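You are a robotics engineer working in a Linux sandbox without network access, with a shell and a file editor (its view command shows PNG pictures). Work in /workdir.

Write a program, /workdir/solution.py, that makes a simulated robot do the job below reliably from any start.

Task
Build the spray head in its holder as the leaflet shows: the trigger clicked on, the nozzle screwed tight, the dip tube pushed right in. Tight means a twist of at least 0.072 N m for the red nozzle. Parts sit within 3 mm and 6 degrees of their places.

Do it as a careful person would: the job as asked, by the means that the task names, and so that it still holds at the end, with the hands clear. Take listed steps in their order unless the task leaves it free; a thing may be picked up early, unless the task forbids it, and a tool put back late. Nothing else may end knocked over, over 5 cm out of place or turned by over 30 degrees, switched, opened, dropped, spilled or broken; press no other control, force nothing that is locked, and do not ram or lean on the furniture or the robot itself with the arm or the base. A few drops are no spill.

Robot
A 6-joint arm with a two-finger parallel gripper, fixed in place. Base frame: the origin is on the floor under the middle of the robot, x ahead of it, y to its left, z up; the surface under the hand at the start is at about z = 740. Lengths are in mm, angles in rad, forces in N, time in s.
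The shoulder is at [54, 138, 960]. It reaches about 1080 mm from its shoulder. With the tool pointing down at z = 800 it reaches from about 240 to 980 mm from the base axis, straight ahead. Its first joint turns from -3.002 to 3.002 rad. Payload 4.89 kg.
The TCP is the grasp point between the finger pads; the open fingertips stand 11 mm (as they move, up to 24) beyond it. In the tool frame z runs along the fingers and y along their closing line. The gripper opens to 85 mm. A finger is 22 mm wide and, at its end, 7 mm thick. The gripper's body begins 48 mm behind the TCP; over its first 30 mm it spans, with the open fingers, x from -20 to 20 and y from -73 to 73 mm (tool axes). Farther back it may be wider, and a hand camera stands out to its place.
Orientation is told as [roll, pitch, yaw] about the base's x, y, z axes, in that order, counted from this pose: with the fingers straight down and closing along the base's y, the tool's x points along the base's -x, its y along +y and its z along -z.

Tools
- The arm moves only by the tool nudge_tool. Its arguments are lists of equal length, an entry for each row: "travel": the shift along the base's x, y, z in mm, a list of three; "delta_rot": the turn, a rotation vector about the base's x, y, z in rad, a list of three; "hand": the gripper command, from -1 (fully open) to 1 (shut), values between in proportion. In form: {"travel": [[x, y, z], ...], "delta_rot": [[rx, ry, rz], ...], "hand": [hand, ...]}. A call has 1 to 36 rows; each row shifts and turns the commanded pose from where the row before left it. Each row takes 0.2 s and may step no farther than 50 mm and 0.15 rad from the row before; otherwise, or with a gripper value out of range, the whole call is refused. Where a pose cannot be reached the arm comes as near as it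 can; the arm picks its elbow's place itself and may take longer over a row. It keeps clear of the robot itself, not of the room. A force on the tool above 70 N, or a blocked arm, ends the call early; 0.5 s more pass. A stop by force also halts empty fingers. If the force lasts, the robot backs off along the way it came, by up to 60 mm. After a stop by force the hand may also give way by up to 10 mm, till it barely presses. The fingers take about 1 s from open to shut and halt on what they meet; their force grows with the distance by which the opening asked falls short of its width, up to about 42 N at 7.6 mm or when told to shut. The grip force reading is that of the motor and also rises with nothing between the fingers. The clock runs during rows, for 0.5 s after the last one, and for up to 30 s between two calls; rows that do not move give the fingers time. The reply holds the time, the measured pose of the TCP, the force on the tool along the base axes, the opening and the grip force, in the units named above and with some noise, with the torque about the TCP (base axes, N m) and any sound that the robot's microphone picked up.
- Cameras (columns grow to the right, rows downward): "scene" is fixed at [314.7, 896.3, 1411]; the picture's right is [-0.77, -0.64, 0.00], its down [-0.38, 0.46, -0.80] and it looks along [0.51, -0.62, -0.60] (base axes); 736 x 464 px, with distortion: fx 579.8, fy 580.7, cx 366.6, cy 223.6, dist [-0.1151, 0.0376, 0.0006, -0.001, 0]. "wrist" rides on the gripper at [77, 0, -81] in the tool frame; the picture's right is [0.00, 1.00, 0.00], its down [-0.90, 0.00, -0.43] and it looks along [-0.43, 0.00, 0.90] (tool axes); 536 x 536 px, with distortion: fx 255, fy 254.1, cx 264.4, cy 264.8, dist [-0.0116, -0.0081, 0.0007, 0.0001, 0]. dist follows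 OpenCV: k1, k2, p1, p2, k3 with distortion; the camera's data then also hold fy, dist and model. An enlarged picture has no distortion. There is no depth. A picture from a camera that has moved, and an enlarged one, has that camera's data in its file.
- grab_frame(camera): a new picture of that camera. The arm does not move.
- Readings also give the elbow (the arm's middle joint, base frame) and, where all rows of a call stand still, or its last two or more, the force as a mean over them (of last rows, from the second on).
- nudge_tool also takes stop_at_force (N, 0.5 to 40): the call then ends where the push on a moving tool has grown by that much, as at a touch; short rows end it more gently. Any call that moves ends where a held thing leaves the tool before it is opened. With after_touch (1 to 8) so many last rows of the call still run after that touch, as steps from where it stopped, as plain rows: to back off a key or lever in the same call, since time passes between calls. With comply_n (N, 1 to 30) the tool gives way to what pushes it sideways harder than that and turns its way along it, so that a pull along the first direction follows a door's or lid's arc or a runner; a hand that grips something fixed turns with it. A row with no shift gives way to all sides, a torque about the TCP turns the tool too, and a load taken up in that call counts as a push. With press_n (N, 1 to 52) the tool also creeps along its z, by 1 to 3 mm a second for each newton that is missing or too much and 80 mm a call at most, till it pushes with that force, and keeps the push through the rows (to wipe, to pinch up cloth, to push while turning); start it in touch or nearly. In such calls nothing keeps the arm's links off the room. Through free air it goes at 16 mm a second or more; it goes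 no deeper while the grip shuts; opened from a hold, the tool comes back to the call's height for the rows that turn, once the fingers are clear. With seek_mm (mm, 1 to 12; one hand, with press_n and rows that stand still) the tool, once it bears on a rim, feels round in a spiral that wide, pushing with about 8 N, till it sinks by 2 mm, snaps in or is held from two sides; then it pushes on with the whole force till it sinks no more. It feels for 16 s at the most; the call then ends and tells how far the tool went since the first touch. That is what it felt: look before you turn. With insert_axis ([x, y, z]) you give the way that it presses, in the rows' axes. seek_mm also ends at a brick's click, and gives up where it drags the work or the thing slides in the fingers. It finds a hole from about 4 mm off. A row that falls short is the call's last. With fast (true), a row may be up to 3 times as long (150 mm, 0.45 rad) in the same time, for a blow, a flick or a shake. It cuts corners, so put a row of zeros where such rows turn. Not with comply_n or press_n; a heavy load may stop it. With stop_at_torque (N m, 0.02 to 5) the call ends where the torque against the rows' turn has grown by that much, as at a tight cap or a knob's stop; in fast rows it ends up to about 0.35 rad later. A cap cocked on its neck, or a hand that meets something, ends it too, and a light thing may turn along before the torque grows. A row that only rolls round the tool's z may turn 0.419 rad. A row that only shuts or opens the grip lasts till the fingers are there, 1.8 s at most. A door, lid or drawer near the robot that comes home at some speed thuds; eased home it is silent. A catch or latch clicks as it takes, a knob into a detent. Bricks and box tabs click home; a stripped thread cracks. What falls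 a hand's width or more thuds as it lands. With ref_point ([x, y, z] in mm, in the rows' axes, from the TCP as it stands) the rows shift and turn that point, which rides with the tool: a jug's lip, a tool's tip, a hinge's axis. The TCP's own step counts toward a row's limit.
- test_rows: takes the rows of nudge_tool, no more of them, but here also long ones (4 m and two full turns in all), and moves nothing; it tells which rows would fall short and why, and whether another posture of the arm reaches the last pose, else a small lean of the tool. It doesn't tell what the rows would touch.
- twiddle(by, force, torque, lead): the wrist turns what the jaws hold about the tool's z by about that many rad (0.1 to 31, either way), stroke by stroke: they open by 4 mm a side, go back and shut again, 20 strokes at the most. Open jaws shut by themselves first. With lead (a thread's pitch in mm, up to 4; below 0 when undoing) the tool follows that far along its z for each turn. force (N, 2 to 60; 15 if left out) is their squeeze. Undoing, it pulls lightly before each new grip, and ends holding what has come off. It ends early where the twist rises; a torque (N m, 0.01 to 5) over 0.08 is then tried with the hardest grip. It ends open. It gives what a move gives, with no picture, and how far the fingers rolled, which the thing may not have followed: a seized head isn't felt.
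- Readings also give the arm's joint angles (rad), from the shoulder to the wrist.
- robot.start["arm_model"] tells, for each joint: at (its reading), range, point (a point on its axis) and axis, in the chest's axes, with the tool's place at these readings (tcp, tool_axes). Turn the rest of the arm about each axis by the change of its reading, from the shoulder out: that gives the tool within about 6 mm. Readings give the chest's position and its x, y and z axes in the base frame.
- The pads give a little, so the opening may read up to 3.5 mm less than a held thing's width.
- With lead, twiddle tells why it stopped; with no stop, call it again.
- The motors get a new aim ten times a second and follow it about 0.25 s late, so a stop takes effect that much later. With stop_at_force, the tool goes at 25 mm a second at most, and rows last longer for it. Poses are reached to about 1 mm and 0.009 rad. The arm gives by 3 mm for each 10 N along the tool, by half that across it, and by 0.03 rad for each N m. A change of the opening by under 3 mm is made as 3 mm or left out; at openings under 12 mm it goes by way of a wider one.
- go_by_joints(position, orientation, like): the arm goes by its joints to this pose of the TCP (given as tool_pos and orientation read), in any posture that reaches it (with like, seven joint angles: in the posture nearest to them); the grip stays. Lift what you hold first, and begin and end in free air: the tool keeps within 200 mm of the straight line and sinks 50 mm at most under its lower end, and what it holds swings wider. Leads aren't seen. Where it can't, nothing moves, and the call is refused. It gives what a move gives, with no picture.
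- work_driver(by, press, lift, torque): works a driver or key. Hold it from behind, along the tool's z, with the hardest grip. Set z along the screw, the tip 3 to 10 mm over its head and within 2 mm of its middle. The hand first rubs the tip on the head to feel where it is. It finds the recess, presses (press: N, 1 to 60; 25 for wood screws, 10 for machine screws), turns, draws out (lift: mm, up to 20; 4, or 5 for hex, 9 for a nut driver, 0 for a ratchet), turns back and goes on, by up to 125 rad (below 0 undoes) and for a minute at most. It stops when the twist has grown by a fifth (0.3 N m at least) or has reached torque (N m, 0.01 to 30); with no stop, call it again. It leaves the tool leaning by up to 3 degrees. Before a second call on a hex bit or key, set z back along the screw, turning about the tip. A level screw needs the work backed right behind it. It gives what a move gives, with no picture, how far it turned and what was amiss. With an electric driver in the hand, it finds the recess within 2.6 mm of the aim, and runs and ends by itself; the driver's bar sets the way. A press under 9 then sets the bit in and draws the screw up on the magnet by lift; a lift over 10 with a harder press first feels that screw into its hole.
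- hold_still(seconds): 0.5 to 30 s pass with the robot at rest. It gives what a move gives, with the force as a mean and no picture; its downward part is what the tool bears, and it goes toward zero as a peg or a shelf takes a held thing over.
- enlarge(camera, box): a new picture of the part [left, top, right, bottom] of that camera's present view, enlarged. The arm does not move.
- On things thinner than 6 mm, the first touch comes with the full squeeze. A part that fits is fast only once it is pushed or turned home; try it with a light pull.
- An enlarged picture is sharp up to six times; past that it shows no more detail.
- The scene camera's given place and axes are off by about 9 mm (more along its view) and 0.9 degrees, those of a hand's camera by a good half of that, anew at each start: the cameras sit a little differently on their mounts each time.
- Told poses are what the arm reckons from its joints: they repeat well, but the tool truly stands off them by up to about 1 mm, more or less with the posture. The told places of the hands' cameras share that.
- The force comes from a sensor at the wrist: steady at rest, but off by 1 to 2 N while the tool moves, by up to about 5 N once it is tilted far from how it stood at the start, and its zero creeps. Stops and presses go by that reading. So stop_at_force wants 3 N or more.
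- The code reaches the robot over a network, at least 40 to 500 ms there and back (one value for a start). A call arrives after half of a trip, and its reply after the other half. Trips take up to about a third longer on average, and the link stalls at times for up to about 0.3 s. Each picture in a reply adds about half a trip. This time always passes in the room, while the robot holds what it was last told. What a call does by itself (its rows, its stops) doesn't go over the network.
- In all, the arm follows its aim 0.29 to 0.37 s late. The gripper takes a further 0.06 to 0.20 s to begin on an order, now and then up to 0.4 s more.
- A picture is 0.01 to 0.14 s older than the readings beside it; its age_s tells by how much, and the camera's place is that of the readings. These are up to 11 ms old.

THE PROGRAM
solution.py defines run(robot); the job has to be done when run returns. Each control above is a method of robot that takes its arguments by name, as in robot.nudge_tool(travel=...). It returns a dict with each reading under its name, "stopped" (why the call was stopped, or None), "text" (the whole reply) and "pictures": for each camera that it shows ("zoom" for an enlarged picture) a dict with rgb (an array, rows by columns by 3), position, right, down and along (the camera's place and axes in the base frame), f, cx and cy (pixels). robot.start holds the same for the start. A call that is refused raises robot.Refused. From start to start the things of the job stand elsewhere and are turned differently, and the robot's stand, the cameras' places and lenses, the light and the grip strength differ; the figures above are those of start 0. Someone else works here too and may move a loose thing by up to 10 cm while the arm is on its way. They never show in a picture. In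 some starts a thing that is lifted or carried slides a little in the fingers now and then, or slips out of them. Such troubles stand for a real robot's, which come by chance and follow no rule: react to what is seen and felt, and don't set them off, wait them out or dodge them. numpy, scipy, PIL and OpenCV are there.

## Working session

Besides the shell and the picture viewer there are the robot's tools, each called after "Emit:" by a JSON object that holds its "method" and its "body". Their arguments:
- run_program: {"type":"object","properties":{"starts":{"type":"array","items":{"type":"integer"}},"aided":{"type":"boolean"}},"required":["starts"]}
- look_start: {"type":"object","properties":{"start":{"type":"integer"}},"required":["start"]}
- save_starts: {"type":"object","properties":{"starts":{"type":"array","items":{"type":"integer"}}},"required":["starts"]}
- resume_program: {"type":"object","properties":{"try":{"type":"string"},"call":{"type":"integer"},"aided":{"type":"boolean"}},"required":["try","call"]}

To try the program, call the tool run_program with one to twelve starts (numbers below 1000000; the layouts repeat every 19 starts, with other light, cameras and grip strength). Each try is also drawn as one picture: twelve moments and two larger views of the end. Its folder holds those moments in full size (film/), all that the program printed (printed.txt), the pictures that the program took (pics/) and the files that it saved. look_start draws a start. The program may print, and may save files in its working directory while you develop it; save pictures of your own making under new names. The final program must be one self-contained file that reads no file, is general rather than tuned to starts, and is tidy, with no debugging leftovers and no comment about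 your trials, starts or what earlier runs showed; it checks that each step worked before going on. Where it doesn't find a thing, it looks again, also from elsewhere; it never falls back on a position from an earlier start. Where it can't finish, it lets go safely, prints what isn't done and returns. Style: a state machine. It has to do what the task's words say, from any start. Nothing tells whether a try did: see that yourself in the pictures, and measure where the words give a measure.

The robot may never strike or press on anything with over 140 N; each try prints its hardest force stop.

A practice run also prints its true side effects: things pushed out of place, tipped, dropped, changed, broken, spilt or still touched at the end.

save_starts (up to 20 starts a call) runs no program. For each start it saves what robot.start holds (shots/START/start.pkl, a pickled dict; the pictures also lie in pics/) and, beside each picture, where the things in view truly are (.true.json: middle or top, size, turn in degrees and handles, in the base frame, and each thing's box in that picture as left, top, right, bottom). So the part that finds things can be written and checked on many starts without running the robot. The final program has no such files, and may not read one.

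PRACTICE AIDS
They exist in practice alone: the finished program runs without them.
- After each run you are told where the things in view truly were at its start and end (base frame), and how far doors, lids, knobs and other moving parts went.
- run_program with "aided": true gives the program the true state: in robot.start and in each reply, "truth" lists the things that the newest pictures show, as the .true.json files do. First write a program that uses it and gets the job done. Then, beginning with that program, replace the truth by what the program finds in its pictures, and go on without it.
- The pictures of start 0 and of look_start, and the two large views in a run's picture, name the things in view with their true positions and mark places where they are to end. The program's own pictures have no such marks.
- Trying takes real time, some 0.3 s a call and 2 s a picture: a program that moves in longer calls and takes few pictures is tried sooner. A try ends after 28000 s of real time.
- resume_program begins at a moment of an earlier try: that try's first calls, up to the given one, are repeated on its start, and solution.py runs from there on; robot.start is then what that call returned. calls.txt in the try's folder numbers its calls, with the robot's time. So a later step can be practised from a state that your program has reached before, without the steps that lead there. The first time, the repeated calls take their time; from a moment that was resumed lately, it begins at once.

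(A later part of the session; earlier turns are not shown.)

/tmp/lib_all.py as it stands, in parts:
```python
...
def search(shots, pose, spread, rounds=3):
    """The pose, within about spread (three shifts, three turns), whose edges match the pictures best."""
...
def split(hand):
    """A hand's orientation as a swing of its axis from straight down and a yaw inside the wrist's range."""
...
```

```bash
cd /workdir; python3 dev/rep.py 046; for r in 046_start220 046_start226; do echo == $r; awk '/STATE find trigger/{f=1} /STATE find pin/{f=0} f' runs/$r/debug.txt | cut -c1-190 ; done
```

```text
== 046_start220 layout 11 calls 393 t 802 | put_downs ['nozzle', 'nozzle'] | ['done: the spray head is built']
     [185] setback: the trigger is not home
     [311] setback: the nozzle has moved
== 046_start224 layout 15 calls 319 t 616 | put_downs ['tube'] | ['done: the spray head is built']
     [68] setback: the spring has moved
== 046_start225 layout 16 calls 341 t 751 | put_downs ['spring', 'spring'] | ['done: the spray head is built']
== 046_start226 layout 17 calls 428 t 900 | put_downs ['spring', 'pin', 'tube'] | ['done: the spray head is built']
     [209] setback: the trigger is not home
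== 046_start227 layout 18 calls 368 t 848 | put_downs ['piston', 'piston', 'trigger'] | ['done: the spray head is built']
== 046_start228 layout 0 calls 349 t 775 | put_downs ['trigger'] | ['done: the spray head is built']
     [159] setback: the part has left the fingers
== 046_start229 layout 1 calls 348 t 755 | put_downs ['spring', 'tube'] | ['done: the spray head is built']
     [132] setback: the piston has moved
== 046_start230 layout 2 calls 281 t 716 | put_downs [] | ['done: the spray head is built']
== 046_start231 layout 3 calls 347 t 755 | put_downs ['spring', 'nozzle'] | ['done: the spray head is built']
== 046_start232 layout 4 calls 304 t 699 | put_downs ['tube'] | ['done: the spray head is built']
== 046_start233 layout 5 calls 414 t 804 | put_downs ['spring', 'pin', 'nozzle', 'tube'] | ['done: the spray head is built']
     [308] setback: the nozzle has moved
== 046_start234 layout 6 calls 320 t 620 | put_downs [] | ['done: the spray head is built']
== 046_start220
[123] STATE find trigger t=244 cpu=53
[130]   examine ['0.50(0.90/0.9/2)', '0.49(0.90/0.9/2)', '-0.00(0.46/-1.0/0)', '-0.29(0.35/-0.8/-3)', '-0.12(0.42/0.8/-2)', '0.50(0.90/0.9/2)', '0.50(0.90/0.9/2)']
[130] study trigger 0.902 [561.87 459.96 749.63] x->-53.5 z[ 0.219 -0.288  0.932] middle [576.8  439.91 756.02] 
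[130] STATE plan trigger t=255 cpu=59
[130] plan True 4 4.74 28.7 [558.45 464.82 779.84] x->126.6 z[-0.006 -0.    -1.   ] 1.86 [-16.46  -0.    26.01] x->-180.0 z[ 0.359  0.    -0.933]
[130] STATE pick trigger t=255 cpu=59
[133] confirm trigger False 0.68 [-0.12 -1.48  0.  ] -0.001
[133] line up [-0.11 -1.48  0.  ] [ 0. -0. -0.]
[135] confirm trigger False 0.68 [ 0.87 -0.7  -0.  ] 0.005
[135] line up [ 0.85 -0.71 -0.  ] [-0. -0.  0.]
[139] gripped 23.2 of 23.2 short 0.0 standoff 23 [-1.   0.7  0.1] [-0.1, -0.14, 0.03]
[140] STATE carry trigger t=278 cpu=60
[141] in hand trigger 0.66 [ 1.27 -0.04 -0.  ] [ 0.  0. -0.]
[141] in hand trigger 0.82 [ 1.45 -0.02 -0.67] [ 0.01 -0.02 -0.  ]
[144] in hand trigger 0.8 [-0.23 -0.11  0.  ] [-0. -0.  0.]
[144] in hand trigger 0.85 [-0.24 -0.07  0.  ] [-0.01  0.    0.  ]
[145] confirm body True 0.92 [0.   0.95 0.  ] -0.0
[145] line up [ 0.35  1.13 -0.21] [-0.    0.01 -0.  ]
[147] in hand trigger 0.88 [-0.   -0.01 -0.  ] [0. 0. 0.]
[147] in hand trigger 0.88 [ 0.09 -0.01 -0.09] [0. 0. 0.]
[148] confirm body True 0.94 [0.13 0.28 0.  ] -0.0
[148] line up [ 0.1   0.29 -0.  ] [-0. -0.  0.]
[149] STATE insert trigger t=290 cpu=61
[151]   stopped: stopped in row 28: the force on the tool changed by as much as was asked; the commanded pose now lies on the row's line, as far along as the tool got
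[153] insert 0 0 0 out 10.889 [-0.6  0.4  0. ]
[155] in hand trigger 0.85 [ 0.01  0.   -0.  ] [0. 0. 0.]
[155] in hand trigger 0.87 [ 0.31  0.02 -0.29] [0. 0. 0.]
[158] insert 0 -0.7 0 out 0.257 [-0.7  0.4  0.5]
[158] STATE click_trigger trigger t=311 cpu=62
[159] press [ 0.   0.  -0.1] 3.901 [-1.1  0.1  4.4] [-0.23, 0.0, 0.08] 22.9
[160] press [ 0.1  0.1 -0.3] 6.002 [-1.1 -0.1  6.5] [-0.25, 0.07, 0.06] 22.9
[161] press [ 0.4  0.3 -0.4] 9.803 [-1.8 -0.2 10.3] [-0.34, 0.12, 0.05] 22.9
[162] press [ 0.5  0.1 -0.5] 11.898 [-1.4  1.2 12.4] [-0.32, 0.11, 0.06] 22.9
[163] press [ 0.4  0.5 -0.6] 14.103 [-1.  -0.6 14.6] [-0.4, 0.07, 0.09] 22.9
[164] press [ 0.5  0.6 -1.8] 16.999 [-0.8  0.7 17.5] [-0.21, 0.11, 0.05] 22.9
[165] press [ 0.5  0.6 -1.9] 20.402 [-0.9 -0.2 20.9] [-0.26, 0.14, 0.05] 22.9
[166] press [ 0.7  0.7 -1.9] 23.103 [-2.  -0.2 23.6] [-0.31, 0.18, 0.06] 22.9
[167] press [ 0.8  0.9 -2. ] 26.605 [-2.1 -0.8 27.1] [-0.35, 0.23, 0.05] 22.9
[168] press [ 0.8  1.  -2. ] 28.906 [-2.4 -1.1 29.4] [-0.39, 0.26, 0.05] 22.9
[169] press [ 0.9  1.1 -2.1] 33.209 [-3.1 -1.9 33.7] [-0.41, 0.34, 0.03] 22.9
[170] STATE release trigger t=326 cpu=62
[172] STATE inspect trigger t=330 cpu=62
[179] base 0.772 [-0.15 -1.49 -0.  ] -0.005
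[179] AFTER trigger 0.826 0.638 [ 0.17 -0.16] [0.82] 0.013 False  
[185] base 0.789 [ 0.16 -0.02 -0.  ] -0.002
[185] AFTER trigger 0.819 0.659 [ 0.09 -0.03] [0.64] 0.015 False  
[185] setback: the trigger is not home
[185] STATE plan trigger t=354 cpu=68
[185] plan True 0 2.715 28.7 [658.16 333.41 849.19] x->74.4 z[ 0.013  0.012 -1.   ] 3.011 [-8.    0.   27.58] x->180.0 z[ 0.  0. -1.]
[185] STATE pick trigger t=354 cpu=68
[188] confirm trigger False 0.85 [-0.62 -1.13 -0.  ] -0.004
[188] line up [-0.6  -1.14 -0.  ] [-0.  0. -0.]
[190] confirm trigger False 0.83 [ 0.06  0.35 -0.  ] -0.001
[190] line up [ 0.07  0.35 -0.  ] [-0.  0. -0.]
[194] gripped 22.9 of 23.2 short 0.0 standoff 31 [-0.3  1.3  0.8] [-0.19, -0.05, 0.01]
[196] STATE carry trigger t=380 cpu=68
[197] in hand trigger 0.73 [ 0.45  0.02 -0.  ] [-0. -0. -0.]
[197] in hand trigger 0.72 [0.12 0.03 0.75] [ 0.   -0.02 -0.  ]
[200] in hand trigger 0.68 [ 0.05 -0.01  0.  ] [-0.  0.  0.]
[200] in hand trigger 0.72 [ 0.46  0.02 -0.2 ] [ 0.01 -0.02  0.  ]
[201] confirm body True 0.88 [-0.33  0.13  0.  ] 0.0
[201] line up [-0.61 -0.5   0.31] [ 0.02 -0.01  0.  ]
[202] STATE insert trigger t=388 cpu=70
[205] insert 0 0 0 out 0.782 [-0.5  1.2  1. ]
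[205] STATE click_trigger trigger t=398 cpu=70
[206] press [ 0.1  0.  -0.2] 3.301 [-1.2  1.2  4.3] [-0.28, -0.08, 0.01] 22.9
[207] press [ 0.2  0.1 -0.3] 5.801 [-1.3  1.   6.8] [-0.27, -0.03, 0.01] 22.9
[208] press [ 0.4  0.2 -0.4] 7.702 [-2.1  0.9  8.7] [-0.29, -0.06, 0.02] 22.9
[209] press [ 0.7  0.4 -0.5] 11.704 [-2.9  0.6 12.7] [-0.31, 0.02, 0.02] 22.9
[210] press [ 0.7  0.2 -0.6] 13.598 [-2.7  2.5 14.6] [-0.33, 0.04, 0.02] 22.9
[211] press [ 0.9  0.2 -1. ] 17.098 [-2.8  2.4 18.1] [-0.34, 0.06, 0.01] 22.9
[212]   TEXT heard: snap
[212] press [ 0.5  0.4 -1.7] 18.905 [-4.   0.4 19.9] [-0.44, 0.08, 0.01] 22.9
[213] STATE release trigger t=407 cpu=70
[215] STATE inspect trigger t=411 cpu=70
[222] base 0.814 [ 0.08 -0.62 -0.  ] 0.003
[222] AFTER trigger 0.796 0.625 [-0.15 -0.27] [-0.18] 0.013 True  
== 046_start226
[152] STATE find trigger t=313 cpu=60
[159]   examine ['0.47(0.87/0.9/3)', '0.03(0.51/-1.0/4)', '-0.05(0.47/0.9/-2)', '0.38(0.78/0.9/3)', '-0.09(0.40/-0.9/-1)', '0.47(0.87/0.9/3)', '0.48(0.88/0.9/3)']
[159] study trigger 0.877 [672.14 510.08 749.38] x->64.7 z[0.152 0.324 0.934] middle [682.8  532.66 755.87] 
[159] STATE plan trigger t=325 cpu=68
[159] plan True 4 2.102 28.7 [669.53 504.6  779.56] x->-115.3 z[ 0.001  0.001 -1.   ] 1.92 [-16.46  -0.    26.01] x->-180.0 z[ 0.359 -0.    -0.933]
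[159] STATE pick trigger t=325 cpu=68
[162] confirm trigger False 0.58 [ 0.36  1.7  -0.  ] -0.0
[162] line up [ 0.36  1.7  -0.  ] [ 0. -0. -0.]
[164] confirm trigger False 0.66 [ 0.05  0.14 -0.  ] 0.002
[164] line up [ 0.06  0.13 -0.  ] [ 0. -0.  0.]
[168] gripped 22.6 of 23.2 short 0.0 standoff 27 [ 0.6 -0.2  0.8] [0.04, 0.08, 0.02]
[169] STATE carry trigger t=351 cpu=69
[170] in hand trigger 0.86 [-0.47 -0.18 -0.  ] [0. 0. 0.]
[170] in hand trigger 0.83 [ 0.61 -0.08 -0.56] [ 0.01 -0.01 -0.  ]
[174] in hand trigger 0.74 [ 0.89  0.09 -0.  ] [-0. -0.  0.]
[174] in hand trigger 0.79 [ 0.96  0.11 -0.04] [-0.   -0.01 -0.  ]
[175] confirm body True 0.97 [ 0.08  0.86 -0.  ] -0.0
[175] line up [ 0.1  -0.17  0.67] [ 0.01  0.   -0.  ]
[176] STATE insert trigger t=367 cpu=70
[180] insert 0 0 0 out -0.206 [0.5 0.3 1.5]
[180] STATE click_trigger trigger t=378 cpu=70
[181] press [ 0.  -0.1 -0.3] 2.397 [0.6 0.9 3.9] [-0.22, 0.12, -0.06] 22.6
[182] press [ 0.  -0.1 -0.5] 4.7 [0.1 0.6 6.2] [-0.24, 0.06, -0.03] 22.6
[183] press [ 0.1  0.  -0.6] 6.499 [0.3 0.6 8. ] [-0.29, 0.11, -0.04] 22.6
[184] press [ 0.2  0.  -0.8] 9.999 [ 0.2  0.6 11.5] [-0.38, 0.17, -0.07] 22.6
[185] press [ 0.4  0.1 -0.9] 12.002 [-0.1  0.3 13.5] [-0.35, 0.15, -0.05] 22.6
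[186] press [ 0.8  0.2 -1.2] 15.505 [-0.5 -0.1 17. ] [-0.32, 0.17, -0.05] 22.6
[187] press [ 0.5  0.4 -1.6] 16.9 [ 0.4  0.3 18.4] [-0.23, 0.14, -0.05] 22.6
[188] press [ 0.4  0.6 -2.1] 19.1 [ 0.3  0.3 20.6] [-0.31, 0.22, -0.07] 22.6
[189] press [ 0.5  0.6 -2.1] 23.302 [-0.4  0.3 24.8] [-0.37, 0.2, -0.04] 22.6
[190] press [ 0.6  0.7 -2.1] 25.202 [-0.3  0.3 26.7] [-0.39, 0.26, -0.06] 22.6
[191] press [ 1.   0.7 -2.2] 28.506 [-1.2  0.  30. ] [-0.43, 0.2, -0.05] 22.6
[192] press [ 1.2  0.8 -2.2] 30.206 [-1.3  0.1 31.7] [-0.49, 0.22, -0.07] 22.6
[193] press [ 1.2  0.8 -2.3] 33.601 [-0.6  0.7 35.1] [-0.48, 0.2, -0.04] 22.6
[194] STATE release trigger t=397 cpu=70
[196] STATE inspect trigger t=402 cpu=70
[203] base 0.85 [-0.16 -0.96 -0.  ] 0.005
[203] AFTER trigger 0.793 0.581 [-2.86 -0.46] [0.72] 0.015 False  
[209] base 0.865 [ 0.19 -0.04 -0.  ] -0.003
[209] AFTER trigger 0.803 0.636 [-2.72 -0.45] [0.66] 0.009 False  
[209] setback: the trigger is not home
[209] STATE plan trigger t=424 cpu=75
[209] plan True 0 2.763 28.7 [739.57 444.29 850.02] x->89.8 z[ 0.004  0.014 -1.   ] 3.089 [-8.    0.   27.58] x->-180.0 z[ 0. -0. -1.]
[209] STATE pick trigger t=424 cpu=76
[212] confirm trigger False 0.81 [-0.04 -0.83 -0.  ] 0.001
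[212] line up [-0.05 -0.83 -0.  ] [-0.  0.  0.]
[216] gripped 22.6 of 23.2 short 0.0 standoff 31 [0.4 0.2 0.4] [-0.03, 0.05, 0.02]
[218] STATE carry trigger t=450 cpu=76
[219] in hand trigger 0.84 [1.45 0.15 0.  ] [ 0.01  0.   -0.  ]
[219] in hand trigger 0.86 [1.41 0.08 0.14] [ 0.02 -0.01  0.  ]
[222] in hand trigger 0.9 [-0.07  0.01 -0.  ] [-0. -0.  0.]
[222] in hand trigger 0.84 [ 0.17 -0.06 -0.3 ] [-0.01 -0.    0.  ]
[223] confirm body True 0.89 [-0.24  0.09 -0.  ] 0.0
[223] line up [-0.24  0.16  0.  ] [-0.  0.  0.]
[224] STATE insert trigger t=458 cpu=77
[228] insert 0 0 0 out 1.1 [0.2 0.2 1.4]
[228] STATE click_trigger trigger t=470 cpu=77
[229] press [ 0.1  0.  -0.2] 2.703 [ 0.2 -0.4  4.1] [0.09, 0.1, 0.01] 22.6
[230] press [-0.3 -0.2 -0.3] 4.694 [1.1 0.9 6.1] [0.06, 0.04, 0.01] 22.6
[231] press [ 0.   0.  -0.4] 6.603 [-0.3 -0.1  8. ] [0.02, 0.12, 0.01] 22.6
[232] press [-0.2 -0.1 -0.4] 10.397 [ 0.4  0.6 11.8] [0.02, 0.08, 0.01] 22.6
[233] press [ 0.3  0.1 -0.6] 13.807 [-1.2 -0.3 15.2] [-0.03, 0.16, 0.0] 22.6
[234] press [ 0.4  0.1 -0.6] 15.2 [-0.3  0.5 16.6] [-0.03, 0.14, 0.01] 22.6
[235] press [ 0.9 -0.2 -0.8] 18.301 [-0.4  0.3 19.7] [0.03, 0.16, 0.01] 22.6
[236]   TEXT heard: snap
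[236] press [ 0.8  0.2 -1.5] 19.303 [-1.4  0.5 20.7] [-0.01, 0.21, 0.0] 22.6
[237] STATE release trigger t=482 cpu=77
[239] STATE inspect trigger t=486 cpu=77
[246] base 0.849 [ 0.13 -0.03 -0.  ] -0.003
[246] AFTER trigger 0.833 0.594 [-0.09 -0.12] [-0.06] 0.006 True  
```

```bash
cd /workdir; cat > /tmp/st2.py <<'EOF'
import glob,re,os
rows=[]
for d in sorted(glob.glob('runs/0[2-4]*')):
    f=d+'/debug.txt'
    if not os.path.exists(f): f=d+'/printed.txt'
    L=open(f).read().splitlines()
    idx=[i for i,l in enumerate(L) if 'STATE click_trigger' in l]
    for i in idx:
        plan=[l for l in L[:i] if '] plan True' in l]
        if not plan: continue
        g=int(plan[-1].split()[3])
        snap=any('snap' in l for l in L[i-4:i]); last=''
        for l in L[i+1:]:
            if 'STATE' in l: break
            snap|='snap' in l
            if 'press' in l: last=l
        ins=[l for l in L[:i] if '] insert' in l][-1]
        aft=[l for l in L[i:] if 'AFTER trigger' in l][:1]
        m=re.search(r'press \[(.*?)\] (\S+)',last)
        rows.append((g,snap,d[5:],ins.split('insert')[1][:26],m[2] if m else '',aft[0].split('trigger')[1][:50] if aft else ''))
import collections
print(collections.Counter((r[0],r[1]) for r in rows))
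for r in sorted(rows):
    if r[0]>=2: print(*r)
EOF
python3 /tmp/st2.py
```

```text
Counter({(0, True): 101, (4, True): 4, (0, False): 3, (2, True): 3, (5, True): 2, (4, False): 2, (1, True): 1, (2, False): 1})
2 False 035_start115  0 0.7 0 out 0.065 [1.1 1. 35.212  0.85 0.62 [-2.67  0.33] [1.31] 0.009 False TRUE [
2 True 027_start70  0 0 1.742 out 0.508 [-0.7 19.202  0.799 0.615 [-0.2  0.2] [-0.75] 0.011 True TRUE [
2 True 027_start74  0 -0.7 1.698 out 0.363 [  16.705  0.836 0.606 [-0.21  0.09] [-0.48] 0.006 True TRUE
2 True 035_start120  0 0.7 0 out 0.307 [0.6 0. 20.0  0.845 0.656 [0.05 0.38] [0.03] 0.008 True TRUE [5
4 False 046_start220  0 -0.7 0 out 0.257 [-0.7  33.209  0.826 0.638 [ 0.17 -0.16] [0.82] 0.013 False  
4 False 046_start226  0 0 0 out -0.206 [0.5 0.3 33.601  0.793 0.581 [-2.86 -0.46] [0.72] 0.015 False  
4 True 023_start55  0 0 1.833 out 0.682 [ 1.3 20.402  0.745 0.578 [0.21 0.17] [-0.11] 0.011 True TRUE [
4 True 024_start55  0 0 1.626 out 0.364 [ 1.5 20.61  0.741 0.574 [0.01 0.13] [-0.37] 0.012 True TRUE [
4 True 028_start87  0 0 1.857 out 0.668 [ 0.  19.027  0.841 0.624 [0.15 0.15] [0.21] 0.008 True TRUE [6
4 True 030_start93  0 0 0 out 0.943 [0.  0.2  19.995  0.822 0.587 [-0.11  0.5 ] [-0.18] 0.006 True TRUE
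5 True 022_start43  0 0.7 True out 1.407 [ 0. 20.201  0.827 0.617 [ 0.07 -0.06] [-0.02] 0.007 True TRUE
5 True 022_start49  0 0 True out 0.655 [ 0.6  20.707  0.798 0.63 [0.03 0.15] [-0.66] 0.015 True TRUE [6
```

Emit:
{"method": "run_program", "body": {"starts": [235,236,237,238,239,240,241,242,243,244,245,246]}}

```text
start 235: the program ran to its end; ended at 681 s after 337 calls; force stops 0; side effects: none; picture: runs/047_start235/film.png
truly, at the start (base frame, mm): spray head holder middle [790.0, 420.0, 772.0], turned -90.0 degrees; pump body middle [851.0, 687.0, 785.0], turned -99.0 degrees; steel spring middle [738.0, 162.0, 756.0], turned 31.0 degrees; blue piston middle [848.0, 198.0, 761.0], turned -54.0 degrees; orange swirl pin middle [861.0, 406.0, 759.0], turned 137.0 degrees; white dip tube middle [660.0, 188.0, 754.0], turned 106.0 degrees; green trigger middle [717.0, 644.0, 757.0], turned -55.0 degrees; red nozzle middle [841.0, 143.0, 760.0], turned 155.0 degrees
truly, at the end (base frame, mm): spray head holder middle [790.0, 420.0, 772.0], turned -90.0 degrees; pump body middle [791.0, 473.0, 809.0], turned -90.0 degrees; blue piston middle [790.0, 474.0, 819.0], turned -42.0 degrees; white dip tube middle [790.0, 372.0, 789.0], turned -90.0 degrees; green trigger middle [790.0, 465.0, 834.0], turned -90.0 degrees; red nozzle middle [790.0, 498.0, 844.0], turned 160.0 degrees; blue work board middle [770.0, 420.0, 755.0], turned -90.0 degrees; leaflet middle [1068.0, 469.0, 873.0], turned -102.0 degrees
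setback: the piston has moved
done: the spray head is built

start 236: the program ran to its end; ended at 894 s after 397 calls; force stops 0; side effects: none; picture: runs/047_start236/film.png
truly, at the start (base frame, mm): spray head holder middle [699.0, 351.0, 772.0], turned -78.0 degrees; pump body middle [687.0, 553.0, 785.0], turned 6.0 degrees; steel spring middle [615.0, 41.0, 756.0], turned -123.0 degrees; blue piston middle [546.0, 182.0, 761.0], turned 37.0 degrees; orange swirl pin middle [725.0, 88.0, 759.0], turned 81.0 degrees; white dip tube middle [590.0, 138.0, 764.0], turned -90.0 degrees; green trigger middle [631.0, 500.0, 757.0], turned 5.0 degrees; red nozzle middle [834.0, 38.0, 750.0], turned -95.0 degrees
truly, at the end (base frame, mm): spray head holder middle [699.0, 352.0, 772.0], turned -78.0 degrees; pump body middle [689.0, 403.0, 809.0], turned -78.0 degrees; blue piston middle [689.0, 404.0, 819.0], turned 124.0 degrees; white dip tube middle [710.0, 304.0, 789.0], turned -79.0 degrees; green trigger middle [691.0, 396.0, 834.0], turned -79.0 degrees; red nozzle middle [684.0, 428.0, 844.0], turned -9.0 degrees; blue work board middle [670.0, 320.0, 755.0], turned -90.0 degrees; leaflet middle [929.0, 315.0, 873.0], turned -91.0 degrees
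setback: the spring has moved
done: the spray head is built

start 237: the program ran to its end; ended at 686 s after 329 calls; force stops 0; side effects: none; picture: runs/047_start237/film.png
truly, at the start (base frame, mm): spray head holder middle [694.0, 381.0, 772.0], turned -79.0 degrees; pump body middle [758.0, 617.0, 785.0], turned 82.0 degrees; steel spring middle [526.0, 58.0, 747.0], turned 177.0 degrees; blue piston middle [791.0, 160.0, 761.0], turned -124.0 degrees; orange swirl pin middle [635.0, 172.0, 759.0], turned 150.0 degrees; white dip tube middle [572.0, 84.0, 765.0], turned 71.0 degrees; green trigger middle [595.0, 513.0, 765.0], turned -90.0 degrees; red nozzle middle [761.0, 47.0, 760.0], turned -113.0 degrees; blue work board middle [670.0, 320.0, 755.0], turned -90.0 degrees
truly, at the end (base frame, mm): spray head holder middle [694.0, 381.0, 772.0], turned -79.0 degrees; pump body middle [683.0, 433.0, 809.0], turned -78.0 degrees; blue piston middle [683.0, 434.0, 819.0], turned -31.0 degrees; white dip tube middle [703.0, 334.0, 789.0], turned -78.0 degrees; green trigger middle [685.0, 426.0, 834.0], turned -78.0 degrees; red nozzle middle [678.0, 457.0, 844.0], turned -112.0 degrees; blue work board middle [670.0, 320.0, 755.0], turned -90.0 degrees; leaflet middle [959.0, 266.0, 873.0], turned -79.0 degrees
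setback: the piston has moved
done: the spray head is built

start 238: the program ran to its end; ended at 818 s after 430 calls; force stops 0; side effects: none; picture: runs/047_start238/film.png
truly, at the start (base frame, mm): spray head holder middle [534.0, 311.0, 772.0], turned -18.0 degrees; pump body middle [663.0, 537.0, 785.0], turned -54.0 degrees; steel spring middle [438.0, 71.0, 756.0], turned -47.0 degrees; blue piston middle [681.0, 93.0, 761.0], turned -52.0 degrees; orange swirl pin middle [563.0, 175.0, 759.0], turned -161.0 degrees; white dip tube middle [466.0, 139.0, 752.0], turned 147.0 degrees; green trigger middle [495.0, 513.0, 765.0], turned -90.0 degrees; red nozzle middle [697.0, -20.0, 750.0], turned -141.0 degrees
truly, at the end (base frame, mm): spray head holder middle [534.0, 311.0, 772.0], turned -18.0 degrees; pump body middle [484.0, 328.0, 809.0], turned -18.0 degrees; blue piston middle [483.0, 329.0, 819.0], turned -58.0 degrees; white dip tube middle [580.0, 296.0, 789.0], turned -19.0 degrees; green trigger middle [491.0, 326.0, 834.0], turned -18.0 degrees; red nozzle middle [461.0, 336.0, 844.0], turned -117.0 degrees; blue work board middle [570.0, 320.0, 755.0], turned -90.0 degrees; leaflet middle [873.0, 413.0, 873.0], turned -90.0 degrees
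setback: the part has left the fingers
setback: the trigger is not home
setback: the part has left the fingers
done: the spray head is built

start 239: the program ran to its end; ended at 659 s after 349 calls; force stops 0; side effects: none; picture: runs/047_start239/film.png
truly, at the start (base frame, mm): spray head holder middle [637.0, 264.0, 772.0], turned -106.0 degrees; pump body middle [717.0, 513.0, 785.0], turned 84.0 degrees; steel spring middle [595.0, 17.0, 756.0], turned -142.0 degrees; blue piston middle [589.0, 119.0, 761.0], turned -30.0 degrees; orange swirl pin middle [665.0, 54.0, 759.0], turned -133.0 degrees; white dip tube middle [496.0, 163.0, 754.0], turned -109.0 degrees; green trigger middle [576.0, 440.0, 757.0], turned -53.0 degrees; red nozzle middle [763.0, -8.0, 750.0], turned -89.0 degrees
truly, at the end (base frame, mm): spray head holder middle [637.0, 264.0, 772.0], turned -106.0 degrees; pump body middle [652.0, 314.0, 809.0], turned -105.0 degrees; blue piston middle [652.0, 315.0, 819.0], turned -45.0 degrees; white dip tube middle [624.0, 217.0, 789.0], turned -106.0 degrees; green trigger middle [650.0, 307.0, 834.0], turned -105.0 degrees; red nozzle middle [658.0, 338.0, 844.0], turned 171.0 degrees; blue work board middle [612.0, 272.0, 755.0], turned -91.0 degrees; leaflet middle [933.0, 263.0, 873.0], turned -82.0 degrees
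setback: the piston has moved
done: the spray head is built

start 240: the program ran to its end; ended at 744 s after 389 calls; force stops 0; side effects: none; picture: runs/047_start240/film.png
truly, at the start (base frame, mm): spray head holder middle [711.0, 327.0, 772.0], turned 27.0 degrees; pump body middle [747.0, 625.0, 785.0], turned 166.0 degrees; steel spring middle [614.0, 45.0, 756.0], turned -40.0 degrees; blue piston middle [586.0, 185.0, 761.0], turned 16.0 degrees; orange swirl pin middle [831.0, 162.0, 759.0], turned 61.0 degrees; white dip tube middle [610.0, 130.0, 753.0], turned 8.0 degrees; green trigger middle [645.0, 513.0, 765.0], turned -90.0 degrees; red nozzle middle [880.0, 18.0, 750.0], turned 91.0 degrees
truly, at the end (base frame, mm): spray head holder middle [710.0, 327.0, 772.0], turned 28.0 degrees; pump body middle [664.0, 302.0, 809.0], turned 27.0 degrees; blue piston middle [663.0, 302.0, 819.0], turned 28.0 degrees; white dip tube middle [754.0, 349.0, 789.0], turned 28.0 degrees; green trigger middle [671.0, 306.0, 834.0], turned 28.0 degrees; red nozzle middle [642.0, 291.0, 844.0], turned 0.0 degrees; blue work board middle [720.0, 320.0, 755.0], turned -90.0 degrees; leaflet middle [1026.0, 322.0, 873.0], turned -88.0 degrees
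setback: the part has left the fingers
done: the spray head is built

start 241: the program ran to its end; ended at 606 s after 285 calls; force stops 0; side effects: none; picture: runs/047_start241/film.png
truly, at the start (base frame, mm): spray head holder middle [576.0, 338.0, 772.0], turned -95.0 degrees; pump body middle [638.0, 666.0, 785.0], turned 0.0 degrees; steel spring middle [482.0, 95.0, 756.0], turned 60.0 degrees; blue piston middle [652.0, 267.0, 761.0], turned -104.0 degrees; orange swirl pin middle [530.0, 149.0, 759.0], turned -135.0 degrees; white dip tube middle [443.0, 327.0, 753.0], turned -79.0 degrees; green trigger middle [506.0, 594.0, 757.0], turned 129.0 degrees; red nozzle middle [637.0, 95.0, 760.0], turned 48.0 degrees
truly, at the end (base frame, mm): spray head holder middle [576.0, 338.0, 772.0], turned -95.0 degrees; pump body middle [581.0, 391.0, 809.0], turned -94.0 degrees; white dip tube middle [573.0, 290.0, 789.0], turned -95.0 degrees; green trigger middle [580.0, 383.0, 834.0], turned -95.0 degrees; red nozzle middle [583.0, 416.0, 844.0], turned 43.0 degrees; blue work board middle [570.0, 370.0, 755.0], turned -90.0 degrees; leaflet middle [845.0, 457.0, 873.0], turned -89.0 degrees
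done: the spray head is built

start 242: the program ran to its end; ended at 775 s after 418 calls; force stops 0; side effects: none; picture: runs/047_start242/film.png
truly, at the start (base frame, mm): spray head holder middle [672.0, 399.0, 772.0], turned -60.0 degrees; pump body middle [829.0, 559.0, 785.0], turned -37.0 degrees; steel spring middle [863.0, 92.0, 747.0], turned -85.0 degrees; blue piston middle [872.0, 341.0, 747.0], turned 95.0 degrees; orange swirl pin middle [616.0, 140.0, 759.0], turned 170.0 degrees; white dip tube middle [614.0, 251.0, 753.0], turned -2.0 degrees; green trigger middle [641.0, 584.0, 757.0], turned 150.0 degrees; red nozzle middle [821.0, 98.0, 760.0], turned -132.0 degrees
truly, at the end (base frame, mm): spray head holder middle [672.0, 399.0, 772.0], turned -60.0 degrees; pump body middle [646.0, 445.0, 809.0], turned -59.0 degrees; blue piston middle [645.0, 445.0, 819.0], turned 7.0 degrees; white dip tube middle [697.0, 357.0, 789.0], turned -60.0 degrees; green trigger middle [650.0, 438.0, 834.0], turned -59.0 degrees; red nozzle middle [633.0, 466.0, 844.0], turned -139.0 degrees; blue work board middle [720.0, 370.0, 755.0], turned -90.0 degrees; leaflet middle [1034.0, 412.0, 873.0], turned -100.0 degrees
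done: the spray head is built

start 243: the program ran to its end; ended at 659 s after 323 calls; force stops 0; side effects: none; picture: runs/047_start243/film.png
truly, at the start (base frame, mm): spray head holder middle [638.0, 353.0, 772.0], turned -91.0 degrees; pump body middle [715.0, 501.0, 785.0], turned 173.0 degrees; steel spring middle [505.0, 106.0, 756.0], turned -100.0 degrees; blue piston middle [723.0, 231.0, 761.0], turned -24.0 degrees; orange swirl pin middle [491.0, 301.0, 759.0], turned 6.0 degrees; white dip tube middle [475.0, 204.0, 750.0], turned 76.0 degrees; green trigger middle [549.0, 557.0, 757.0], turned -165.0 degrees; red nozzle middle [738.0, 107.0, 760.0], turned 74.0 degrees
truly, at the end (base frame, mm): spray head holder middle [638.0, 354.0, 772.0], turned -91.0 degrees; pump body middle [639.0, 406.0, 809.0], turned -91.0 degrees; blue piston middle [639.0, 407.0, 819.0], turned 50.0 degrees; white dip tube middle [637.0, 305.0, 789.0], turned -91.0 degrees; green trigger middle [639.0, 399.0, 834.0], turned -91.0 degrees; red nozzle middle [639.0, 431.0, 844.0], turned 67.0 degrees; blue work board middle [618.0, 354.0, 755.0], turned -91.0 degrees; leaflet middle [907.0, 302.0, 873.0], turned -100.0 degrees
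done: the spray head is built

start 244: the program ran to its end; ended at 668 s after 337 calls; force stops 0; side effects: none; picture: runs/047_start244/film.png
truly, at the start (base frame, mm): spray head holder middle [628.0, 261.0, 772.0], turned 38.0 degrees; pump body middle [643.0, 516.0, 785.0], turned 120.0 degrees; steel spring middle [769.0, 16.0, 746.0], turned -95.0 degrees; blue piston middle [493.0, 187.0, 761.0], turned 160.0 degrees; orange swirl pin middle [627.0, 109.0, 759.0], turned -138.0 degrees; white dip tube middle [495.0, 72.0, 754.0], turned 98.0 degrees; green trigger middle [536.0, 436.0, 757.0], turned 6.0 degrees; red nozzle middle [715.0, 10.0, 760.0], turned -1.0 degrees; blue work board middle [623.0, 256.0, 755.0], turned -93.0 degrees
truly, at the end (base frame, mm): spray head holder middle [628.0, 261.0, 772.0], turned 38.0 degrees; pump body middle [587.0, 228.0, 809.0], turned 38.0 degrees; blue piston middle [586.0, 228.0, 819.0], turned -175.0 degrees; white dip tube middle [667.0, 291.0, 789.0], turned 38.0 degrees; green trigger middle [593.0, 233.0, 834.0], turned 38.0 degrees; red nozzle middle [567.0, 213.0, 844.0], turned 2.0 degrees; blue work board middle [623.0, 256.0, 755.0], turned -93.0 degrees; leaflet middle [924.0, 257.0, 873.0], turned -96.0 degrees
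done: the spray head is built

start 245: the program ran to its end; ended at 821 s after 401 calls; force stops 0; side effects: none; picture: runs/047_start245/film.png
truly, at the start (base frame, mm): spray head holder middle [740.0, 370.0, 772.0], turned -90.0 degrees; pump body middle [810.0, 650.0, 785.0], turned 76.0 degrees; steel spring middle [867.0, 322.0, 747.0], turned 105.0 degrees; blue piston middle [701.0, 168.0, 761.0], turned -13.0 degrees; orange swirl pin middle [645.0, 224.0, 759.0], turned 41.0 degrees; white dip tube middle [568.0, 195.0, 745.0], turned -91.0 degrees; green trigger middle [682.0, 533.0, 757.0], turned 65.0 degrees; red nozzle middle [841.0, 126.0, 760.0], turned -147.0 degrees
truly, at the end (base frame, mm): spray head holder middle [740.0, 371.0, 772.0], turned -90.0 degrees; pump body middle [740.0, 423.0, 809.0], turned -90.0 degrees; blue piston middle [740.0, 424.0, 819.0], turned 59.0 degrees; white dip tube middle [740.0, 322.0, 789.0], turned -90.0 degrees; green trigger middle [740.0, 415.0, 834.0], turned -90.0 degrees; red nozzle middle [740.0, 448.0, 844.0], turned -159.0 degrees; blue work board middle [720.0, 370.0, 755.0], turned -90.0 degrees; leaflet middle [1010.0, 340.0, 873.0], turned -96.0 degrees
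done: the spray head is built

start 246: the program ran to its end; ended at 742 s after 389 calls; force stops 0; side effects: none; picture: runs/047_start246/film.png
truly, at the start (base frame, mm): spray head holder middle [657.0, 324.0, 772.0], turned 85.0 degrees; pump body middle [732.0, 589.0, 785.0], turned -26.0 degrees; steel spring middle [550.0, 69.0, 756.0], turned -13.0 degrees; blue piston middle [460.0, 176.0, 747.0], turned -88.0 degrees; orange swirl pin middle [489.0, 237.0, 759.0], turned -39.0 degrees; white dip tube middle [537.0, 118.0, 754.0], turned 13.0 degrees; green trigger middle [537.0, 445.0, 757.0], turned -58.0 degrees; red nozzle middle [734.0, 77.0, 760.0], turned 145.0 degrees; blue work board middle [620.0, 320.0, 755.0], turned -90.0 degrees
truly, at the end (base frame, mm): spray head holder middle [657.0, 323.0, 772.0], turned 85.0 degrees; pump body middle [653.0, 271.0, 809.0], turned 85.0 degrees; blue piston middle [653.0, 270.0, 819.0], turned -28.0 degrees; white dip tube middle [662.0, 372.0, 789.0], turned 85.0 degrees; green trigger middle [654.0, 278.0, 834.0], turned 84.0 degrees; red nozzle middle [651.0, 246.0, 844.0], turned 143.0 degrees; leaflet middle [878.0, 270.0, 873.0], turned -89.0 degrees; blue work board middle [620.0, 320.0, 755.0], turned -90.0 degrees
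done: the spray head is built
```

```bash
cd /workdir; python3 dev/rep.py 047
```

```text
== 047_start235 layout 7 calls 333 t 671 | put_downs ['body'] | ['done: the spray head is built']
     [137] setback: the piston has moved
== 047_start236 layout 8 calls 393 t 885 | put_downs ['trigger', 'nozzle', 'nozzle'] | ['done: the spray head is built']
     [81] setback: the spring has moved
== 047_start237 layout 9 calls 325 t 678 | put_downs ['spring'] | ['done: the spray head is built']
     [127] setback: the piston has moved
== 047_start238 layout 10 calls 426 t 810 | put_downs ['spring', 'spring', 'nozzle', 'tube'] | ['done: the spray head is built']
     [74] setback: the part has left the fingers
     [217] setback: the trigger is not home
     [373] setback: the part has left the fingers
== 047_start239 layout 11 calls 345 t 652 | put_downs ['nozzle', 'nozzle'] | ['done: the spray head is built']
     [105] setback: the piston has moved
== 047_start240 layout 12 calls 385 t 736 | put_downs ['nozzle', 'nozzle', 'tube'] | ['done: the spray head is built']
     [42] setback: the part has left the fingers
== 047_start241 layout 13 calls 281 t 597 | put_downs [] | ['done: the spray head is built']
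== 047_start242 layout 14 calls 414 t 766 | put_downs ['body', 'spring', 'piston', 'piston'] | ['done: the spray head is built']
== 047_start243 layout 15 calls 319 t 651 | put_downs ['tube'] | ['done: the spray head is built']
== 047_start244 layout 16 calls 333 t 661 | put_downs ['spring', 'spring'] | ['done: the spray head is built']
== 047_start245 layout 17 calls 397 t 812 | put_downs ['spring', 'trigger', 'pin', 'tube'] | ['done: the spray head is built']
== 047_start246 layout 18 calls 385 t 736 | put_downs ['piston', 'piston', 'trigger'] | ['done: the spray head is built']
```

```bash
cd /workdir; for r in 046_start220 046_start224 046_start229 046_start233 047_start235 047_start236 047_start237 047_start239; do echo == $r; grep -B8 -A14 'has moved' runs/$r/debug.txt | grep -E 'study|confirm|moved|scan' | cut -c1-170; done; echo; awk '/STATE find trigger/{f=1} /STATE find pin/{f=0} f' runs/047_start238/debug.txt | cut -c1-170
```

```text
== 046_start220
[308] study nozzle 0.868 [564.19  87.01 748.7 ] x->-177.0 z[ 0. -0.  1.] middle [564.19  87.01 759.7 ] 
[311] confirm nozzle False 0.06 [1.82 2.7  0.  ] -0.0
[311] setback: the nozzle has moved
[316]   scan nozzle ['0.87+0.90@[573. 133.]', '0.85+0.68@[573. 132.]', '0.74+0.53@[574. 133.]', '0.74+0.63@[575. 132.]', '0.71+0.65@[574. 133.]'] 
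[321] study nozzle 0.841 [573.59 132.9  748.7 ] x->-84.0 z[ 0. -0.  1.] middle [573.59 132.9  759.7 ] 
[324] confirm nozzle False 0.57 [0.46 0.12 0.  ] -0.0
== 046_start224
[65] study spring 0.765 [505.47 107.43 762.3 ] x->-167.1 z[-0.  0. -1.] middle [505.47 107.43 755.5 ] 
[68] confirm spring False 0.07 [1.88 0.56 0.  ] 0.0
[68] setback: the spring has moved
[73]   scan spring ['0.77+0.88@[565.  91.]', '0.77+0.82@[565.  91.]', '0.76+0.93@[564.  91.]', '0.42+0.57@[431. 120.]', '0.42+0.58@[431. 120.]'] 
[78] study spring 0.802 [563.27  90.97 748.7 ] x->-11.5 z[-0.  0.  1.] middle [563.27  90.97 755.5 ] 
[81] confirm spring False 0.78 [-0.4  0.3 -0. ] 0.0
== 046_start229
[129] study piston 0.78 [743.35 184.47 748.7 ] x->45.7 z[ 0. -0.  1.] middle [743.35 184.47 760.5 ] 
[132] confirm piston False 0.14 [ 0.65 -1.3   0.  ] 0.0
[132] setback: the piston has moved
[137]   scan piston ['0.93+0.90@[734. 264.]', '0.88+0.96@[734. 262.]', '0.70+0.62@[733. 266.]', '0.69+0.56@[734. 264.]'] 
[142] study piston 0.741 [733.99 264.04 748.7 ] x->-170.6 z[-0. -0.  1.] middle [733.99 264.04 760.5 ] 
[145] confirm piston False 0.73 [ 0.36 -0.32  0.  ] 0.0
== 046_start233
[305] study nozzle 0.846 [506.11 252.22 748.7 ] x->66.8 z[-0. -0.  1.] middle [506.11 252.22 759.7 ] 
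[308] confirm nozzle False 0.06 [-0.63  1.5   0.  ] -0.0
[308] setback: the nozzle has moved
[313]   scan nozzle ['0.86+0.85@[475. 298.]', '0.84+0.69@[475. 297.]', '0.73+0.65@[475. 299.]', '0.72+0.45@[472. 298.]'] 
[318] study nozzle 0.886 [475.27 297.79 748.7 ] x->-14.0 z[0. 0. 1.] middle [475.27 297.79 759.7 ] 
[321] confirm nozzle False 0.61 [ 0.88 -0.1   0.  ] 0.0
== 047_start235
[134] study piston 0.702 [848.65 196.41 748.7 ] x->7.2 z[-0. -0.  1.] middle [848.65 196.41 760.5 ] 
[137] confirm piston False 0.05 [2.47 2.34 0.  ] 0.0
[137] setback: the piston has moved
[142]   scan piston ['0.93+0.88@[877. 281.]', '0.90+0.98@[876. 279.]', '0.70+0.69@[877. 282.]', '0.69+0.54@[876. 277.]', '0.57+0.61@[881. 282.]'] 
[147] study piston 0.753 [877.03 281.37 748.7 ] x->-128.6 z[-0. -0.  1.] middle [877.03 281.37 760.5 ] 
[150] confirm piston False 0.9 [-0.09 -0.53  0.  ] -0.0
== 047_start236
[78] study spring 0.802 [616.25  41.75 748.7 ] x->-20.4 z[-0.  0.  1.] middle [616.25  41.75 755.5 ] 
[81] confirm spring False 0.22 [-1.91  0.82 -0.  ] -0.0
[81] setback: the spring has moved
[86]   scan spring ['0.68+0.84@[565.  36.]', '0.68+0.75@[565.  36.]', '0.66+0.83@[565.  37.]', '0.66+0.79@[565.  36.]', '0.66+0.88@[565.  37.]'] 
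[93] study spring 0.762 [565.23  37.14 748.7 ] x->-107.3 z[-0.  0.  1.] middle [565.23  37.14 755.5 ] 
[96] confirm spring False 0.78 [-0.26  0.23  0.  ] 0.0
== 047_start237
[124] study piston 0.609 [790.99 159.87 748.7 ] x->45.3 z[ 0. -0.  1.] middle [790.99 159.87 760.5 ] 
[127] confirm piston False 0.03 [ 2.51 -0.42  0.  ] -0.0
[127] setback: the piston has moved
[132]   scan piston ['0.40+0.95@[701. 192.]'] 
[137] study piston 0.606 [701.94 192.98 748.7 ] x->-171.5 z[-0. -0.  1.] middle [701.94 192.98 760.5 ] 
[140] confirm piston False 0.85 [ 0.66 -0.32  0.  ] 0.0
== 047_start239
[102] study piston 0.873 [589.41 118.63 748.7 ] x->-74.0 z[-0. -0.  1.] middle [589.41 118.63 760.5 ] 
[105] confirm piston False 0.06 [ 0.69 -0.08  0.  ] -0.0
[105] setback: the piston has moved
[110]   scan piston ['0.94+0.88@[649. 132.]', '0.92+0.96@[648. 131.]', '0.70+0.68@[651. 132.]', '0.70+0.49@[650. 132.]'] 
[115] study piston 0.769 [649.55 131.6  748.7 ] x->-172.4 z[-0.  0.  1.] middle [649.55 131.6  760.5 ] 
[118] confirm piston False 0.66 [0.18 1.32 0.  ] 0.0
[120] confirm piston False 0.69 [-0.41 -0.3   0.  ] 0.0

[168] STATE find trigger t=295 cpu=49
[175]   examine ['0.47(0.89/1.0/2)', '0.46(0.87/1.0/1)', '0.49(0.88/1.0/2)', '-0.16(0.55/-0.8/-4)', '-0.45(0.35/-0.7/-5)', '0.47(0.89/1.0/2)', '0.47(0.89/1.0/2)']
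[175] study trigger 0.884 [494.85 534.05 748.78] x->-90.0 z[-0.004  0.002  1.   ] middle [494.79 513.08 763.82] 
[175] STATE plan trigger t=305 cpu=54
[175] plan True 0 5.851 32.2 [494.76 542.1  776.34] x->90.0 z[ 0.004 -0.002 -1.   ] 3.699 [-8.    0.   27.58] x->180.0 z[ 0.  0. -1.]
[175] STATE pick trigger t=305 cpu=55
[178] confirm trigger False 0.65 [-0.59 -0.99  0.  ] -0.001
[178] line up [-0.58 -0.99  0.  ] [ 0. -0. -0.]
[182] gripped 23.2 of 23.2 short 0.0 standoff 23 [-0.1 -0.1 -0.1] [0.01, -0.01, 0.01]
[183] STATE carry trigger t=325 cpu=55
[184] in hand trigger 0.79 [-2.5 -0.3 -0. ] [-0.01 -0.    0.01]
[184] in hand trigger 0.73 [-1.55 -0.36 -0.39] [-0.01 -0.    0.  ]
[187] in hand trigger 0.85 [0.8 0.  0. ] [ 0.  0. -0.]
[187] in hand trigger 0.84 [ 2.02  0.11 -0.98] [-0.    0.01  0.  ]
[188] confirm body True 0.86 [-0.21 -0.06  0.  ] 0.0
[188] line up [ 0.55 -0.31  0.  ] [ 0. -0. -0.]
[189] STATE insert trigger t=335 cpu=56
[192] insert 0 0 0 out -0.866 [0.6 0.3 0.1]
[192] STATE click_trigger trigger t=345 cpu=56
[193] press [ 0.1  0.1 -0.3] 3.905 [-0.6 -0.3  4. ] [-0.04, 0.01, 0.0] 22.9
[194] press [ 0.2  0.1 -0.4] 7.307 [-1.  -0.5  7.4] [-0.06, 0.03, 0.0] 22.9
[195] press [ 0.2  0.1 -0.5] 11.505 [-0.4 -0.4 11.6] [-0.07, -0.05, 0.01] 22.9
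[196] press [ 0.2  0.1 -0.5] 14.308 [-0.4 -0.9 14.4] [-0.03, -0.01, 0.0] 22.9
[197] press [ 0.6  0.4 -0.6] 18.809 [-1.1 -0.8 18.9] [-0.11, 0.02, 0.0] 22.9
[198] press [ 0.8  0.5 -0.7] 21.411 [-1.7 -1.  21.5] [-0.14, -0.01, -0.01] 22.9
[199] press [ 1.3  1.  -0.7] 26.814 [-3.4 -1.1 26.9] [-0.21, -0.16, -0.03] 22.9
[200] press [ 1.5  1.  -0.8] 28.511 [-1.5 -1.1 28.6] [-0.24, -0.22, -0.01] 22.9
[201] press [ 1.6  1.2 -0.9] 33.114 [-2.5 -1.4 33.2] [-0.14, -0.1, 0.01] 22.9
[202] STATE release trigger t=356 cpu=56
[204] STATE inspect trigger t=360 cpu=56
[211] base 0.734 [ 0.97  0.22 -0.  ] 0.006
[211] AFTER trigger 0.869 0.676 [-3.04 -0.35] [-1.95] 0.054 False  
[217] base 0.746 [ 0.05  0.14 -0.  ] -0.001
[217] AFTER trigger 0.839 0.675 [-3.19 -0.66] [-1.7] 0.039 False  
[217] setback: the trigger is not home
[217] STATE plan trigger t=378 cpu=59
[217] plan True 0 3.153 28.7 [461.54 334.64 847.63] x->161.0 z[-0.046  0.007 -0.999] 3.701 [-8.   -0.   27.58] x->-180.0 z[ 0. -0. -1.]
[217] STATE pick trigger t=378 cpu=60
[220] confirm trigger False 0.88 [ 0.47 -0.45  0.  ] 0.008
[220] line up [ 0.45 -0.49  0.  ] [ 0.   -0.    0.01]
[224] gripped 23.2 of 23.2 short 0.0 standoff 35 [ 0.3 -0.1  0.4] [0.02, 0.04, 0.02]
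[226] STATE carry trigger t=398 cpu=60
[227] in hand trigger 0.77 [-0.02 -0.13 -0.  ] [-0.01  0.    0.  ]
[227] in hand trigger 0.79 [-0.08 -0.14  0.03] [-0.02 -0.    0.  ]
[230] in hand trigger 0.83 [-0.07  0.02  0.  ] [-0. -0. -0.]
[230] in hand trigger 0.87 [ 0.15 -0.02 -0.22] [-0.  0. -0.]
[231] confirm body True 0.86 [-0.19  0.02  0.  ] -0.0
[231] line up [-0.03  0.07 -0.26] [-0.  0. -0.]
[232] STATE insert trigger t=405 cpu=61
[236] insert 0 0 0 out 1.096 [0.4 0.1 1.9]
[236] STATE click_trigger trigger t=416 cpu=61
[237] press [ 0.2  0.1 -0.3] 3.203 [ 0.1 -0.4  5.1] [0.02, 0.15, 0.02] 23.2
[238] press [ 0.4  0.1 -0.4] 6.304 [-0.2 -0.5  8.2] [0.0, 0.18, 0.01] 23.2
[239] press [ 0.3  0.2 -0.6] 8.507 [-0.6 -1.  10.4] [0.03, 0.2, 0.01] 23.2
[240] press [ 0.2  0.2 -0.8] 12.903 [ 0.2 -0.5 14.8] [-0.05, 0.22, 0.01] 23.2
[241] press [ 0.3  0.3 -0.8] 15.605 [-0.3 -0.7 17.5] [-0.08, 0.18, 0.01] 23.2
[242]   TEXT heard: snap
[242] press [ 0.5  0.4 -1.9] 18.21 [-1.8 -1.1 20.1] [-0.11, 0.11, -0.02] 23.2
[243] STATE release trigger t=423 cpu=61
[245] STATE inspect trigger t=427 cpu=61
[252] base 0.693 [-0.43 -0.01 -0.  ] 0.002
[252] AFTER trigger 0.882 0.702 [0.28 0.07] [-0.65] 0.012 True  
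```

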